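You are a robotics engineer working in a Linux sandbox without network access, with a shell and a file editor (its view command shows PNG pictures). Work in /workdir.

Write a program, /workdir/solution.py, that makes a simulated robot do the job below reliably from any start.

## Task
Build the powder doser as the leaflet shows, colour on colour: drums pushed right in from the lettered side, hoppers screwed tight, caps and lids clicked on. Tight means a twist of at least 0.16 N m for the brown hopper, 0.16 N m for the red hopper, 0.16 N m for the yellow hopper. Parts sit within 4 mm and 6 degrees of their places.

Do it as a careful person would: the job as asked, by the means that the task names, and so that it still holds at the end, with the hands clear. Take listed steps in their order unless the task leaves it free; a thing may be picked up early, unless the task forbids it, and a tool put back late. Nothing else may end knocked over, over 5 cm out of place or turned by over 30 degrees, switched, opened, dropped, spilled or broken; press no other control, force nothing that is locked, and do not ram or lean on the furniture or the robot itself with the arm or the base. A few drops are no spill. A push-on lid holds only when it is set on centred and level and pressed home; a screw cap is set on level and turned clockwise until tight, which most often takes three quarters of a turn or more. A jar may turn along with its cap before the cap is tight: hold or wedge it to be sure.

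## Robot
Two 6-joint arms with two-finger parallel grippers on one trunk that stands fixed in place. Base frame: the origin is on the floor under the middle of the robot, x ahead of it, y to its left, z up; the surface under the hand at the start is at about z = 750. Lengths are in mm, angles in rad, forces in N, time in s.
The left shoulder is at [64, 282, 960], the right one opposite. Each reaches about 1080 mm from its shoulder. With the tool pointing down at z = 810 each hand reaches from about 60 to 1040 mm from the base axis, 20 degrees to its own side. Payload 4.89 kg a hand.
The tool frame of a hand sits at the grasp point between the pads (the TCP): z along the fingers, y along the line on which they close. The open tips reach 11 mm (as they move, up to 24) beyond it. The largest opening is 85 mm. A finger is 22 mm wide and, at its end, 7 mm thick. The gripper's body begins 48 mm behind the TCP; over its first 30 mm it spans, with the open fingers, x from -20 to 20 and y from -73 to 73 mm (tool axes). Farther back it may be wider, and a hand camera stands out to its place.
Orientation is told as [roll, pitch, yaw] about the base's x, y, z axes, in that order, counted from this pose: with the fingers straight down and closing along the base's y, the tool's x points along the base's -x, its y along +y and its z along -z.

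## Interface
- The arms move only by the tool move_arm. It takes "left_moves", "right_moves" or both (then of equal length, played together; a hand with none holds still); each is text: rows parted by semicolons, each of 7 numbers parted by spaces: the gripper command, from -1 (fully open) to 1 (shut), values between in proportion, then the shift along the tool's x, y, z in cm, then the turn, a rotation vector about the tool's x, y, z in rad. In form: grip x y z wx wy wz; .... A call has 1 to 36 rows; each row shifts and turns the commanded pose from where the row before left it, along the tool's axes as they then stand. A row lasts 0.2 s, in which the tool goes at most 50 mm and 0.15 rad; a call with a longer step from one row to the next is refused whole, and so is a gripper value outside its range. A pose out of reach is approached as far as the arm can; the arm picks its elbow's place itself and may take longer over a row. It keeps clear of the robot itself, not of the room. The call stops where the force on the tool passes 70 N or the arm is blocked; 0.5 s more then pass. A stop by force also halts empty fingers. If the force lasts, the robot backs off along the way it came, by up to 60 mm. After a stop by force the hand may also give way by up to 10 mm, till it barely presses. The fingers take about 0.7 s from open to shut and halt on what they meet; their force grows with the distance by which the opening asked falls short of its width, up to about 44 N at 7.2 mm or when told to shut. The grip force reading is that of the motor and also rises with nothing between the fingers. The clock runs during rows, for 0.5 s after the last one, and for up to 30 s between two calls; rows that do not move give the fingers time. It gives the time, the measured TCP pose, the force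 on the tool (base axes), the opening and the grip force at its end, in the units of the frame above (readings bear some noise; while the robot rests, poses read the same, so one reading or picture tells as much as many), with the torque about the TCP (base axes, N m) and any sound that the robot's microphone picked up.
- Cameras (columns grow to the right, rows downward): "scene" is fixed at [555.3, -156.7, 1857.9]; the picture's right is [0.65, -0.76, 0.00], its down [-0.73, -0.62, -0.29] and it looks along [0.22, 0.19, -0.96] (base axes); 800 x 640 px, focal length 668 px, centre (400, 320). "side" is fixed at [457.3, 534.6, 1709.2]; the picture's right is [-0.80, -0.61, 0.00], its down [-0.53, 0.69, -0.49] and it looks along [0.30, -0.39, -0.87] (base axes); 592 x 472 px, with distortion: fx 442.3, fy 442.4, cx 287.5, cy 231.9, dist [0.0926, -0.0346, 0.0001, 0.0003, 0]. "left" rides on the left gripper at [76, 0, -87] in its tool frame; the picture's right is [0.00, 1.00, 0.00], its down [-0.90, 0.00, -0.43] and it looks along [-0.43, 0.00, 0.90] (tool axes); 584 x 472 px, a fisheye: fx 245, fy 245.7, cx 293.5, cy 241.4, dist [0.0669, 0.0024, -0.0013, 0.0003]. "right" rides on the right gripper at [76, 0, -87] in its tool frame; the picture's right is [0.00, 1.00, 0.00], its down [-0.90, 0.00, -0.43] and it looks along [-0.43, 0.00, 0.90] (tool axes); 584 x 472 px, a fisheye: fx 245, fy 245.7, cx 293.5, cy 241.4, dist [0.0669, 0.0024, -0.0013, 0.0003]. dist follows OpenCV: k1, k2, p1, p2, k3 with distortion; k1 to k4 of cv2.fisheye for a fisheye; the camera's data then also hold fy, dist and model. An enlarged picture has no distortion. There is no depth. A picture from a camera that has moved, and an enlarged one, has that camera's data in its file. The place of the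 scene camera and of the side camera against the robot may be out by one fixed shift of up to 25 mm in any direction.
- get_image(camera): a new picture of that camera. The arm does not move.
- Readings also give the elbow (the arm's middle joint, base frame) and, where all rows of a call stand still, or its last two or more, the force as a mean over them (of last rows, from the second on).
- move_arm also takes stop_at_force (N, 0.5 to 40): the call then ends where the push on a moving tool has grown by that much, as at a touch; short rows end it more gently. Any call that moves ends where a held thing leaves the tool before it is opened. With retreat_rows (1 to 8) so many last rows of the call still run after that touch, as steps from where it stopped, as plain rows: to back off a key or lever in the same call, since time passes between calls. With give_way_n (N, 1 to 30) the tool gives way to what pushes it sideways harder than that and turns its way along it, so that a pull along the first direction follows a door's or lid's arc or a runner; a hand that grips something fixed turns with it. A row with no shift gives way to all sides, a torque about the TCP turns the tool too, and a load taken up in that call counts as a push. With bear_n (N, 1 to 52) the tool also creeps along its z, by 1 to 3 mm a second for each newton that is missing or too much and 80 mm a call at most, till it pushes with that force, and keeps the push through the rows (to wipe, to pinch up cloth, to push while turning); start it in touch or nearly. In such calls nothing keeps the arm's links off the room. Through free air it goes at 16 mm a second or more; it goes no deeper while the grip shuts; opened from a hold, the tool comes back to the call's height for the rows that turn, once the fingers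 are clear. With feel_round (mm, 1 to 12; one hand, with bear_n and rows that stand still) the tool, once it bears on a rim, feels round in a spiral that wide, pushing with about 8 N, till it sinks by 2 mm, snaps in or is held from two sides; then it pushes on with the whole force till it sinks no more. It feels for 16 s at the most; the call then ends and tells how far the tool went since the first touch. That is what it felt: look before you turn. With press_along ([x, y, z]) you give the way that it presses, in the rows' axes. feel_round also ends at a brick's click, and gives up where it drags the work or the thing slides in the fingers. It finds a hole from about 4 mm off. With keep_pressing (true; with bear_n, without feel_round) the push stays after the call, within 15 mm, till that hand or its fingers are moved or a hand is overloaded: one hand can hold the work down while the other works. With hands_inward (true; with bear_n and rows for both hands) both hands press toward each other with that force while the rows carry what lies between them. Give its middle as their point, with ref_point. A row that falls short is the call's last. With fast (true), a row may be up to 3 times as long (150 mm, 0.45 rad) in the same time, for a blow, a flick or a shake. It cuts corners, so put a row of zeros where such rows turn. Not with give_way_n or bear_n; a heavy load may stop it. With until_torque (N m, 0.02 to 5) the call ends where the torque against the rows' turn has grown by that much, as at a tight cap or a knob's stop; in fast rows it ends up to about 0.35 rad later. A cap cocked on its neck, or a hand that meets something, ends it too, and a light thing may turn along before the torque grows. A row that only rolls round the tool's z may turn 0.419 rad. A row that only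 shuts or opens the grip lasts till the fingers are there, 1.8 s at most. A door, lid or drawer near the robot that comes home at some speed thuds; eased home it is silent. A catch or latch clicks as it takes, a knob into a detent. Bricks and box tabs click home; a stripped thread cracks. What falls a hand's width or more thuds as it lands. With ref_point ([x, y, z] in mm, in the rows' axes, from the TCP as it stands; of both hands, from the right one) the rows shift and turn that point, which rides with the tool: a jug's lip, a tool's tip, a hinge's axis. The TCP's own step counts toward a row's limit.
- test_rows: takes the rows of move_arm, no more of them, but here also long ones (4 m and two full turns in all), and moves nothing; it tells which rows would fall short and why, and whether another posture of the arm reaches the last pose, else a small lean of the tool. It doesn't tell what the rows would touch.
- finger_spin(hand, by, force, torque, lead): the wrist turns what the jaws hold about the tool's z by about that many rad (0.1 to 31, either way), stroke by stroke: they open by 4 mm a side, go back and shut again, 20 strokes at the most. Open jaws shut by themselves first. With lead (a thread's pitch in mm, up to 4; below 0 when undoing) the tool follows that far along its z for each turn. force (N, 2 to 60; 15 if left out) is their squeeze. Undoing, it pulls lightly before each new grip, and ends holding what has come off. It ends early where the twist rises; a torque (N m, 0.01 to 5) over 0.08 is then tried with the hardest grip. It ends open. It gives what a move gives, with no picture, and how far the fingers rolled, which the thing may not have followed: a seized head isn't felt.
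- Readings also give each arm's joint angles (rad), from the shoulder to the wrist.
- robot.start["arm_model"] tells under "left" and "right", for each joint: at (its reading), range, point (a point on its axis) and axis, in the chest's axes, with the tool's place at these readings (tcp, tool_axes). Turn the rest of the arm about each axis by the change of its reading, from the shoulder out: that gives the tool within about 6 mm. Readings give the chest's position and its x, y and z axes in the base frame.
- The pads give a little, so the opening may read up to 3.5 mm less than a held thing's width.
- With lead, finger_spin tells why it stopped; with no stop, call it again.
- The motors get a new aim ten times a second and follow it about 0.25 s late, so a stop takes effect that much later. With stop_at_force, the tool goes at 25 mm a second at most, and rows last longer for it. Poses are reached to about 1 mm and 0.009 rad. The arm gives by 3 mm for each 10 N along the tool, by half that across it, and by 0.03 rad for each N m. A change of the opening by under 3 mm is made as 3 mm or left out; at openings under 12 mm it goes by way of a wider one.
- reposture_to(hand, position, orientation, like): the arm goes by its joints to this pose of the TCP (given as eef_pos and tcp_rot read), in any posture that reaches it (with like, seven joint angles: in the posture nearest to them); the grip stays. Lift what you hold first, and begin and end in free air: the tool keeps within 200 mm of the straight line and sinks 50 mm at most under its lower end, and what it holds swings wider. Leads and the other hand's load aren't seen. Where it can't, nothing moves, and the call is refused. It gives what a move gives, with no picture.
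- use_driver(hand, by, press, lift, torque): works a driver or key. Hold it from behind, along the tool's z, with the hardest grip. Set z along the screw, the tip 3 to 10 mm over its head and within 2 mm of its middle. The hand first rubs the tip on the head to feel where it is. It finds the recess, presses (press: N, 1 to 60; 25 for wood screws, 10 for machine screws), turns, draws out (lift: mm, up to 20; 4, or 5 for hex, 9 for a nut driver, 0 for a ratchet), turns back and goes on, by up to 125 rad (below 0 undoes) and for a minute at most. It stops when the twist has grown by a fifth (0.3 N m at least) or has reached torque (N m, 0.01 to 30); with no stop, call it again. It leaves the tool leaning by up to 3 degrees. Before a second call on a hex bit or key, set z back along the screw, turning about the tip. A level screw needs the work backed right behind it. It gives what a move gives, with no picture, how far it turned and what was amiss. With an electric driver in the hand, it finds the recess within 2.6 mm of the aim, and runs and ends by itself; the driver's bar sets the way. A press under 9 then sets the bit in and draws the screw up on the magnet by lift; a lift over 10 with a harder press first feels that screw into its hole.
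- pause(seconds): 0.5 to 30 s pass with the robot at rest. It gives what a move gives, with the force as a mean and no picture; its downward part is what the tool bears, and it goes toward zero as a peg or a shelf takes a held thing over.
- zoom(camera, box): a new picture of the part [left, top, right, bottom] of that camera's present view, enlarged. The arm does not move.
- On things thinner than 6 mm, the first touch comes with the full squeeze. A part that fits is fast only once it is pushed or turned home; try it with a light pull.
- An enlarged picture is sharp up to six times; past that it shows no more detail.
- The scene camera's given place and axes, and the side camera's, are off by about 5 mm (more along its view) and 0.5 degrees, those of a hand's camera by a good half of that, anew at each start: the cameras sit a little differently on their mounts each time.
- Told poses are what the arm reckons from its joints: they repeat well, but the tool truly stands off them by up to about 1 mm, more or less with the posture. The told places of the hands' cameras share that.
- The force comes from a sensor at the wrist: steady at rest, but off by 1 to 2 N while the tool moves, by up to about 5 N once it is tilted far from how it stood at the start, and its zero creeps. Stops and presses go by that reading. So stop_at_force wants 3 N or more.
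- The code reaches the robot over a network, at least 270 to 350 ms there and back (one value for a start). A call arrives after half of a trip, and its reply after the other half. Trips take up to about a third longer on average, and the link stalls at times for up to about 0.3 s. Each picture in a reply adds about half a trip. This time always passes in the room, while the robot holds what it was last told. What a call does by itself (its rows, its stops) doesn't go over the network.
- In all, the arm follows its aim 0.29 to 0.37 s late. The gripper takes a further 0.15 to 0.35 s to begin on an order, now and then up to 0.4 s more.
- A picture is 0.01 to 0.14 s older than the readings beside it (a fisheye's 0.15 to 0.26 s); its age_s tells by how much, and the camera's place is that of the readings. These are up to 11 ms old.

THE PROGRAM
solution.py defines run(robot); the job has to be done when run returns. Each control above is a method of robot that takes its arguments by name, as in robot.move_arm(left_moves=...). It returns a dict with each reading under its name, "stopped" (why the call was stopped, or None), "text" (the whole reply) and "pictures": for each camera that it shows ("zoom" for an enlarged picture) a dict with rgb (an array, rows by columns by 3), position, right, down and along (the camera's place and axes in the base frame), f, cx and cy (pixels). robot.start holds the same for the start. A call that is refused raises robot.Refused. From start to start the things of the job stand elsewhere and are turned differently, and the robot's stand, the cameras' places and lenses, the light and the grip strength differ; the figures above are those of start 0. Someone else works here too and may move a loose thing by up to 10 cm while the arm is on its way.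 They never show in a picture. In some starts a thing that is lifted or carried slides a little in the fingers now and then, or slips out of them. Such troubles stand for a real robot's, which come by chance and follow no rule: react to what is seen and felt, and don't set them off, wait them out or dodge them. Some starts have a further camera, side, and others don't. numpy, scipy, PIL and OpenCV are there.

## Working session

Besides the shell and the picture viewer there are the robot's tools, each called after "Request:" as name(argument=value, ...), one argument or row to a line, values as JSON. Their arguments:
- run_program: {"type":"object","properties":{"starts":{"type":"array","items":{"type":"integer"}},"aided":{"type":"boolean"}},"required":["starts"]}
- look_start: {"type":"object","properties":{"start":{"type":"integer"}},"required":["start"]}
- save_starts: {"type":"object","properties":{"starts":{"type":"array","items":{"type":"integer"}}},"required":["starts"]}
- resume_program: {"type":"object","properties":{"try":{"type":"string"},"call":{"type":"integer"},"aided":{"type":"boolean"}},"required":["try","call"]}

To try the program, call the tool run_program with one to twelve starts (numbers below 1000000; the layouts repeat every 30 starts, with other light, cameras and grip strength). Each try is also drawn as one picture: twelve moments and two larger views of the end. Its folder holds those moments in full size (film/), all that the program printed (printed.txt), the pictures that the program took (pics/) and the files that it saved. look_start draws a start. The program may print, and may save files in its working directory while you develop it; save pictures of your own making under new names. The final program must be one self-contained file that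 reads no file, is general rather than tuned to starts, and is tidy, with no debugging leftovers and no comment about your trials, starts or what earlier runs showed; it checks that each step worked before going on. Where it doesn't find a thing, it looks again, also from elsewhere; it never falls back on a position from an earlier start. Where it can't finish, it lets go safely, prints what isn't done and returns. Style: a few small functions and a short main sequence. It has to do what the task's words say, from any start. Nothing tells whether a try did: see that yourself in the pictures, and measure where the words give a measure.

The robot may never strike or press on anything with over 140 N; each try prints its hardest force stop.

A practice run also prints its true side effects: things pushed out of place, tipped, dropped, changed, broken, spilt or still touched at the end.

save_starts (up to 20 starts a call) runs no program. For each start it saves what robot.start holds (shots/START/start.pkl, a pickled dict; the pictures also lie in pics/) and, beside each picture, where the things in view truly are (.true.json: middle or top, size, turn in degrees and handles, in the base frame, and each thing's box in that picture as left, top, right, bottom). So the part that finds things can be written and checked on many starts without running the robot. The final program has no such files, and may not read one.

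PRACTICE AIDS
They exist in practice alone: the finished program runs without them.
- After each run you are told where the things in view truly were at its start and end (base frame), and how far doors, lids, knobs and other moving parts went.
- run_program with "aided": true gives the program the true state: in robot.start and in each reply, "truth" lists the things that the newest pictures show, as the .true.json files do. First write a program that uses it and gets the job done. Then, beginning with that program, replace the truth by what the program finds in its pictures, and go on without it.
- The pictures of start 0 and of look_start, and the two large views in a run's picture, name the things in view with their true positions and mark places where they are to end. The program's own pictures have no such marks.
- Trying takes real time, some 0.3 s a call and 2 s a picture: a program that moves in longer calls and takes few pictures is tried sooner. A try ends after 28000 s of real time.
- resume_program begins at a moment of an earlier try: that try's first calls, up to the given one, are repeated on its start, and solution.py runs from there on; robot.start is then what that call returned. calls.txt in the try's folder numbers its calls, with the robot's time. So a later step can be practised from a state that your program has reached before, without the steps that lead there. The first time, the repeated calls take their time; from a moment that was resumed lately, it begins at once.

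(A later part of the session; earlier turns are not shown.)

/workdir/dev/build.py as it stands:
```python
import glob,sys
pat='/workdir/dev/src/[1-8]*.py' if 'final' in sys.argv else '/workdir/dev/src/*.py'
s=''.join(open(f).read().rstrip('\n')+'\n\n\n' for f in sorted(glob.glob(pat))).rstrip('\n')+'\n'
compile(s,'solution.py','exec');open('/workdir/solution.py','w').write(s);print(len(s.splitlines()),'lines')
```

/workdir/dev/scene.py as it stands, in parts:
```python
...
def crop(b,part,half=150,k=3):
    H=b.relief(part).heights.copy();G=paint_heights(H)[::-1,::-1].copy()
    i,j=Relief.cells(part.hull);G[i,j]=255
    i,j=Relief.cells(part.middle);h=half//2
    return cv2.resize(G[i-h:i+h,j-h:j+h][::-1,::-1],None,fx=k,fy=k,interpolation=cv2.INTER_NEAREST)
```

View /tmp/end_0.png

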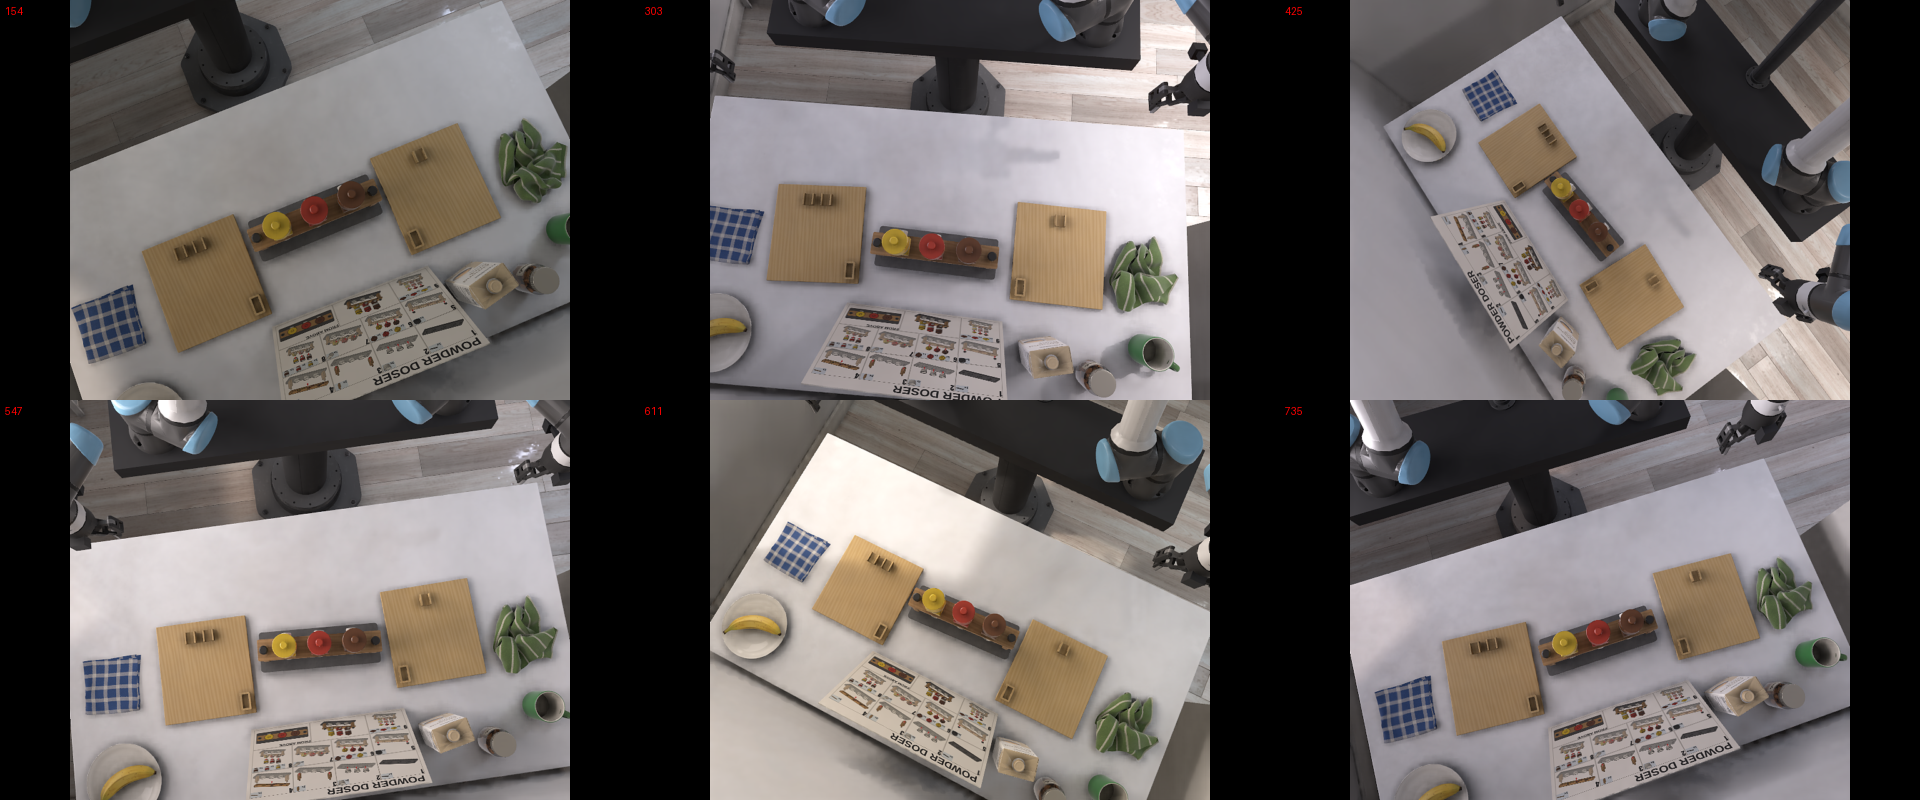

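View /tmp/end_1.png

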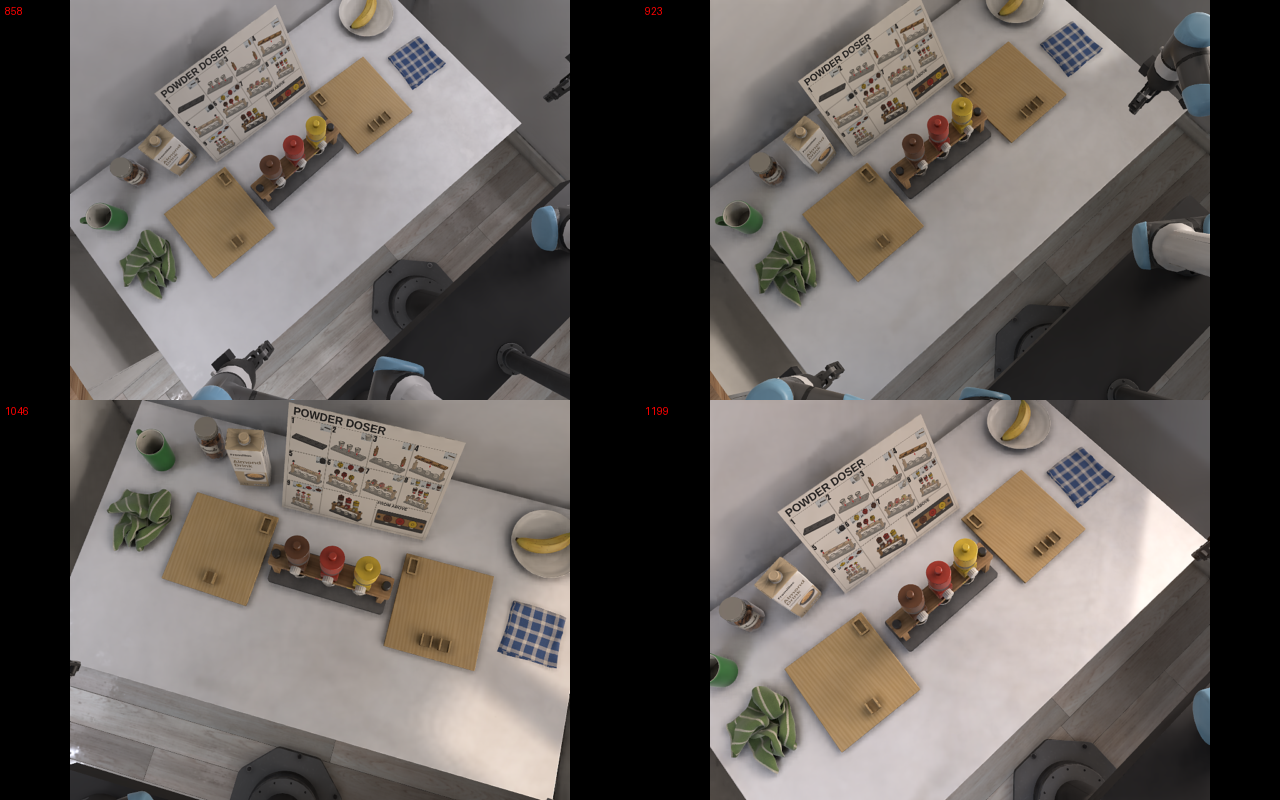

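View /workdir/start0/pics/000_scene.png

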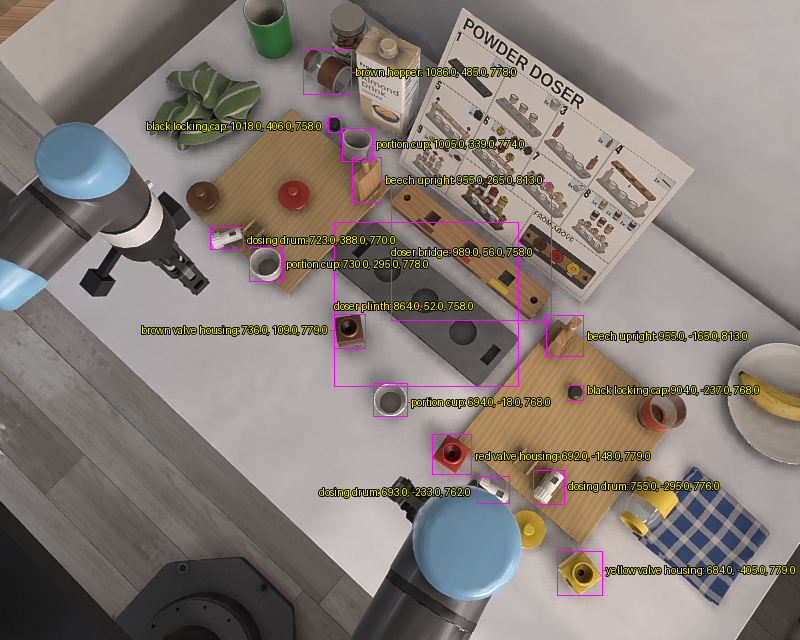

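```bash
cd /workdir && ls runs/053_start303/pics/*.png | wc -l; ls runs/053_start303/pics/*.png | tail -60 | xargs -n1 basename | tr '\n' ' '; echo; grep -n -i "zoom\|get_image" runs/053_start303/calls.txt | tail -60 | cut -c1-160
```

```text
408
751_zoom.png 756_zoom.png 759_zoom.png 769_zoom.png 771_zoom.png 774_zoom.png 779_zoom.png 793_zoom.png 795_zoom.png 797_zoom.png 800_zoom.png 802_zoom.png 804_zoom.png 811_zoom.png 816_zoom.png 818_zoom.png 820_zoom.png 822_zoom.png 824_zoom.png 826_zoom.png 828_zoom.png 830_zoom.png 832_zoom.png 834_zoom.png 837_zoom.png 844_zoom.png 852_zoom.png 854_zoom.png 856_zoom.png 858_zoom.png 860_zoom.png 866_zoom.png 869_zoom.png 874_zoom.png 877_zoom.png 887_zoom.png 889_zoom.png 892_zoom.png 899_zoom.png 913_zoom.png 915_zoom.png 918_zoom.png 920_zoom.png 923_zoom.png 930_zoom.png 933_zoom.png 938_zoom.png 941_zoom.png 950_zoom.png 952_zoom.png 955_zoom.png 960_zoom.png 974_zoom.png 976_zoom.png 978_zoom.png 980_zoom.png 982_zoom.png 992_zoom.png 994_zoom.png 996_zoom.png 
1041:1041 2413.7 s zoom
1044:1044 2422.8 s zoom
1049:1049 2432.5 s zoom
1060:1060 2510.4 s zoom
1062:1062 2514.7 s zoom
1065:1065 2522.7 s zoom
1067:1067 2527.0 s zoom
1069:1069 2532.7 s zoom
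1076:1076 2545.5 s zoom
1078:1078 2551.3 s zoom
1080:1080 2554.5 s zoom
1086:1086 2566.0 s zoom
1088:1088 2570.3 s zoom
1091:1091 2579.6 s zoom
1096:1096 2589.1 s zoom
1107:1107 2667.3 s zoom
1109:1109 2671.0 s zoom
1112:1112 2679.3 s zoom
1114:1114 2683.7 s zoom
1116:1116 2689.8 s zoom
1122:1122 2701.0 s zoom
1124:1124 2705.7 s zoom
1126:1126 2708.8 s zoom
1133:1133 2720.7 s zoom
1135:1135 2725.0 s zoom
1137:1137 2729.6 s zoom
1145:1145 2743.5 s zoom
1147:1147 2747.8 s zoom
1149:1149 2752.3 s zoom
1151:1151 2757.4 s zoom
1153:1153 2761.2 s zoom
1159:1159 2772.1 s zoom
1161:1161 2776.7 s zoom
1163:1163 2779.9 s zoom
1170:1170 2791.8 s zoom
1172:1172 2796.1 s zoom
1174:1174 2800.7 s zoom
1182:1182 2814.5 s zoom
1184:1184 2818.8 s zoom
1187:1187 2827.3 s zoom
1189:1189 2833.1 s zoom
1191:1191 2838.3 s zoom
1197:1197 2849.2 s zoom
1199:1199 2854.0 s zoom
1201:1201 2857.1 s zoom
1208:1208 2869.0 s zoom
1210:1210 2873.3 s zoom
1212:1212 2878.8 s zoom
1221:1221 2899.1 s zoom
1223:1223 2904.2 s zoom
1226:1226 2913.4 s zoom
1231:1231 2922.8 s zoom
1242:1242 2947.0 s zoom
1244:1244 2953.2 s zoom
1246:1246 2958.2 s zoom
1248:1248 2963.9 s zoom
1251:1251 2972.9 s zoom
1253:1253 2979.0 s zoom
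1255:1255 2983.2 s zoom
1257:1257 2988.9 s zoom
```

View /workdir/runs/053_start303/film.png

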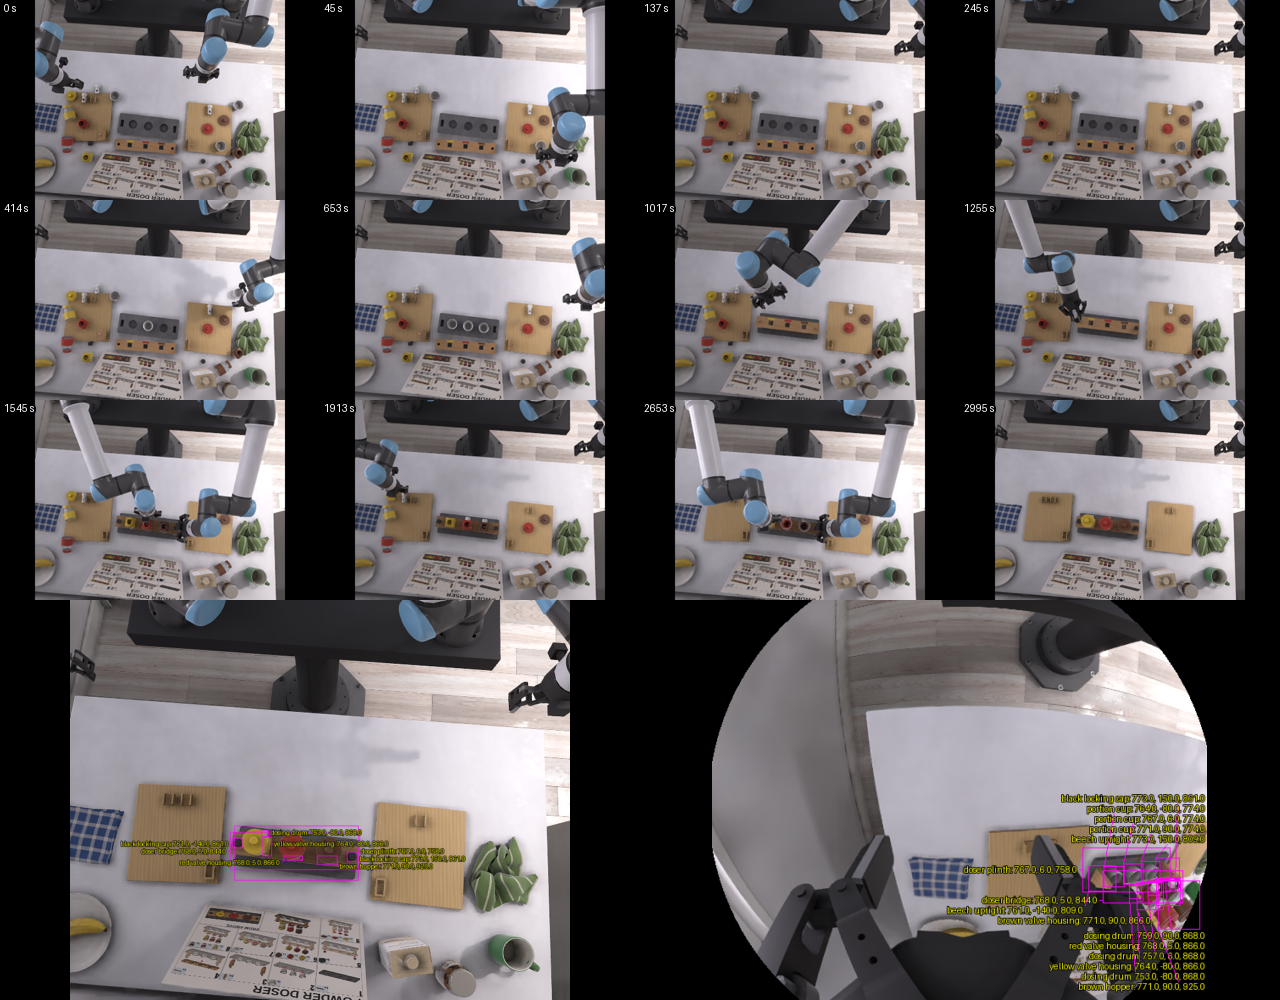

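```bash
cd /workdir && python - <<'E'
import json,glob,os,numpy as np
from PIL import Image, ImageDraw
times={}
for l in open('runs/053_start303/calls.txt'):
    p=l.split()
    try: times[int(p[0])]=float(p[1])
    except: pass
P={'brown':np.array([765,90,872.]),'red':np.array([762,5,872.])}
out=[]
for f in glob.glob('runs/053_start303/pics/*_zoom.png'):
    n=int(os.path.basename(f).split('_')[0]); t=times.get(n,0)
    if not 1650<t<2700: continue
    c=json.load(open(f[:-4]+'.json')); im=Image.open(f)
    for name,p in P.items():
        d=p-np.array(c['position']); z=d@c['along']
        if z<20: continue
        u=c['cx']+c['f']*(d@c['right'])/z; v=c['cy']+c['f']*(d@c['down'])/z
        r=c['f']*40/z
        if r*.6<u<im.size[0]-r*.6 and r*.6<v<im.size[1]-r*.6: out.append((name,t,n,f,u,v,r))
out.sort()
sel=[o for o in out if o[0]=='brown']
sel=sorted(sorted(sel,key=lambda o:-o[6])[:18],key=lambda o:o[1])
sel+=sorted(sorted([o for o in out if o[0]=='red'],key=lambda o:-o[6])[:6],key=lambda o:o[1])
M=Image.new('RGB',(6*280,4*280))
for i,(name,t,n,f,u,v,r) in enumerate(sel):
    im=Image.open(f).convert('RGB').crop((int(u-r),int(v-r),int(u+r),int(v+r))).resize((280,280),Image.LANCZOS)
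    ImageDraw.Draw(im).text((4,4),f'{name} {n} {t:.0f}s',fill=(0,255,0))
    M.paste(im,((i%6)*280,(i//6)*280))
M.save('/tmp/drum303.png'); print(len(out))
E
```

```text
40
```

View /tmp/drum303.png

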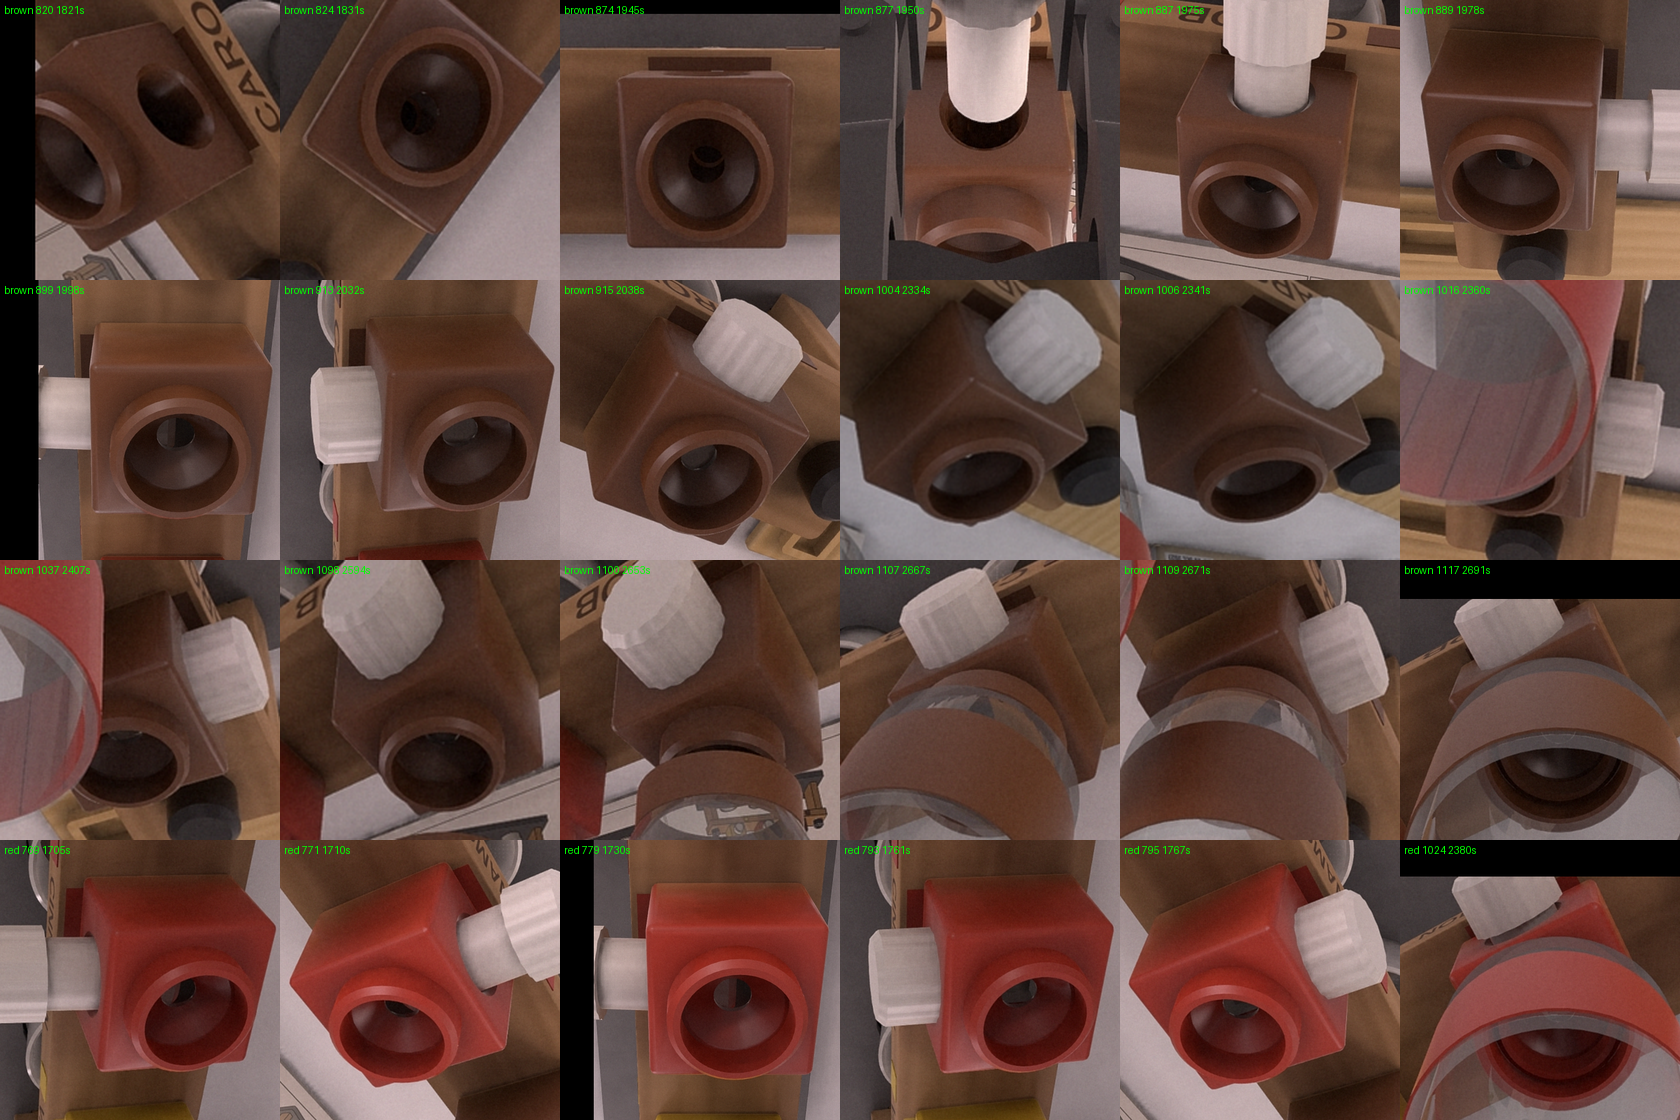

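```bash
cd /workdir && grep -n "tries\|TRIES" solution.py; nproc; for s in 154 303 425 547 611 735 858 923 1046 1199; do d=runs/053_start$s; echo $s $(stat -c %y $d/solution.py | cut -c12-19) first $(ls -tr --time-style=full-iso -l $d/pics | sed -n 2p | awk '{print substr($7,1,8)}') last $(stat -c %y $d/calls.txt | cut -c12-19) $(tail -1 $d/calls.txt | cut -c1-30); done; stat -c '%y %n' solution.py dev/solution_053.py dev/src_053
```

```text
272:TRIES = 10
424:        self.tries, self.misgivings = TRIES, 0  # steps left to spend on it; pictures of it in hand that left doubt
1070:    """The best pose near a guess and its rating; tries the part's twins, tilts and other heights too."""
1098:    """Like polish; where the outcome is poor, it tries each way in which the part could lie at that place."""
1586:        if score > (SURE if part.doubted or part.tries < TRIES else FAIR):
1641:        cost[1:] += 12 if part.tries == TRIES else 1.5  # pocket up, unless that has led to trouble
2071:def persist(tries, bench, step, *arguments):
2072:    return any(attempt(bench, step, *arguments) for _ in range(tries))
2106:    while todo := [part for part in bench.parts if not part.done and (part.tries or not part.built)]:
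2108:        if not part.tries:
2111:        part.tries -= not part.done
2
154 07:23:19 first 00:00:00 last 00:00:00 1181 2727.1 s move_arm
303 07:22:56 first 00:00:00 last 00:00:00 1259 2995.1 s move_arm
425 07:22:57 first 00:00:00 last 00:00:00 926 2265.7 s move_arm
547 07:22:13 first 00:00:00 last 00:00:00 952 2334.1 s move_arm
611 07:22:37 first 00:00:00 last 00:00:00 1143 2678.0 s move_arm
735 07:21:54 first 00:00:00 last 00:00:00 955 2338.7 s move_arm
858 07:22:55 first 00:00:00 last 00:00:00 1049 2584.0 s move_arm
923 07:23:36 first 00:00:00 last 00:00:00 966 2284.6 s move_arm
1046 07:22:14 first 00:00:00 last 00:00:00 1035 2452.0 s move_arm
1199 07:22:12 first 00:00:00 last 00:00:00 1011 2419.5 s move_arm
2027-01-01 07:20:59.742787314 +0000 solution.py
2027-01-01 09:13:50.182862945 +0000 dev/solution_053.py
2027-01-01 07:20:59.935783413 +0000 dev/src_053
```

```bash
cd /workdir && cat dev/src/70_task.py; ls runs | sed 's/.*_start//' | sort -n | uniq | tr '\n' ' '
```

```text
# ---------------------------------------------------------------- the job


def free_hands(bench):
    """Lets go of the bridge and sets down what is held; after a mishap, draws back from whatever was touched."""
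    for arm in sorted(bench.arms, key=lambda arm: not arm.staying):
        if arm.load and bench.troubles > 3:
            arm.feel(shift(z=TABLE - arm.pose[2, 3]) @ arm.pose, 5, step=3)
            let_go(arm)
        elif arm.load:
            if arm.load.engaged:
                lift(bench, arm)
            weigh_up(arm, arm.picture(arm.load.hull))
            set_down(bench, arm)
        elif arm.staying or (bench.troubles and stride(arm.pose, arm.rest) > 30):
            let_go(arm)
    bench.troubles = 0


def attempt(bench, step, *arguments):
    """Frees the hands and does a step; true if the step leaves nothing to do."""
    try:
        free_hands(bench)
        return step(bench, *arguments)
    except (Mishap, bench.refusal, ValueError, IndexError, cv2.error) as mishap:
        print(f"Mishap: {mishap}")
        bench.troubles += 1
        return False


def persist(tries, bench, step, *arguments):
    return any(attempt(bench, step, *arguments) for _ in range(tries))


def make_room(bench):
    for part in (bench.plinth, bench.bridge):
        persist(4, bench, draw_near, part)


def advance(bench, part):
    """Looks at a part and takes it one step nearer its seat; true once it is seen to be home."""
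    for other in bench.parts:
        if other.built and other.doubted and (other is part.host or other.kind is CAP):
            relocate(bench, other)
    if not part.host.built:
        return False
    locate(bench, part)
    if part.home:
        return True
    if part.built and part.kind.proud:
        drive_home(bench, part)
    else:
        join(bench, fetch(bench, part))
    bench.refusals = 0
    return False


def reopen(bench, *kinds):
    """Has all parts of these kinds checked once more."""
    for part in bench.parts:
        part.done = part.done and part.kind not in kinds


def assemble(bench):
    """Works at the first part that is not done, till none is left or one cannot be set in."""
    while todo := [part for part in bench.parts if not part.done and (part.tries or not part.built)]:
        part = todo[0]
        if not part.tries:
            return
        part.done = attempt(bench, advance, part)
        part.tries -= not part.done
        if bench.plinth.doubted and not bench.guests(bench.plinth):
            make_room(bench)
        if bench.troubles and not bench.bridge.built:  # they may have been knocked, and the bridge will cover them
            reopen(bench, CUP, POST)
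            if part is bench.bridge:
                persist(3, bench, draw_near, part)
        if bench.parts[-1].fast and not part.done:  # drums creep out as the doser is shaken
            reopen(bench, DRUM)


def run(robot):
    bench = Bench(robot)
    if persist(2, bench, survey):
        make_room(bench)
        assemble(bench)
    persist(6, bench, withdraw)
    undone = [str(part) for part in bench.parts if not part.finished]
    print("Not done: " + ", ".join(undone) if undone else "The doser is built.")
0 1 2 3 4 5 6 7 8 9 10 11 12 13 14 15 16 17 18 19 20 21 22 23 24 25 26 27 28 29 30 31 33 35 36 38 39 40 41 43 44 51 53 57 58 61 62 68 69 70 73 90 93 94 95 96 97 101 102 104 105 106 107 108 109 110 112 113 114 115 116 121 122 124 128 129 130 133 141 147 148 154 303 425 547 611 735 858 923 1046 1199 
```

```bash
cd /workdir && sed -i 's/cost\[1:\] += 12 if part.tries == TRIES else 1.5  # pocket up, unless that has led to trouble/cost[1:] += 12 if part.tries > TRIES - 3 else 1.5  # pocket up, unless that keeps leading to trouble/' dev/src/60_handling.py && python dev/build.py final; diff dev/solution_053.py solution.py; python -c "import solution; print(solution.run)"; cp solution.py dev/solution_054.py
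```

```text
2129 lines
1641c1641
<         cost[1:] += 12 if part.tries == TRIES else 1.5  # pocket up, unless that has led to trouble
---
>         cost[1:] += 12 if part.tries > TRIES - 3 else 1.5  # pocket up, unless that keeps leading to trouble
<function run at 0x7f47db57f6a0>
```

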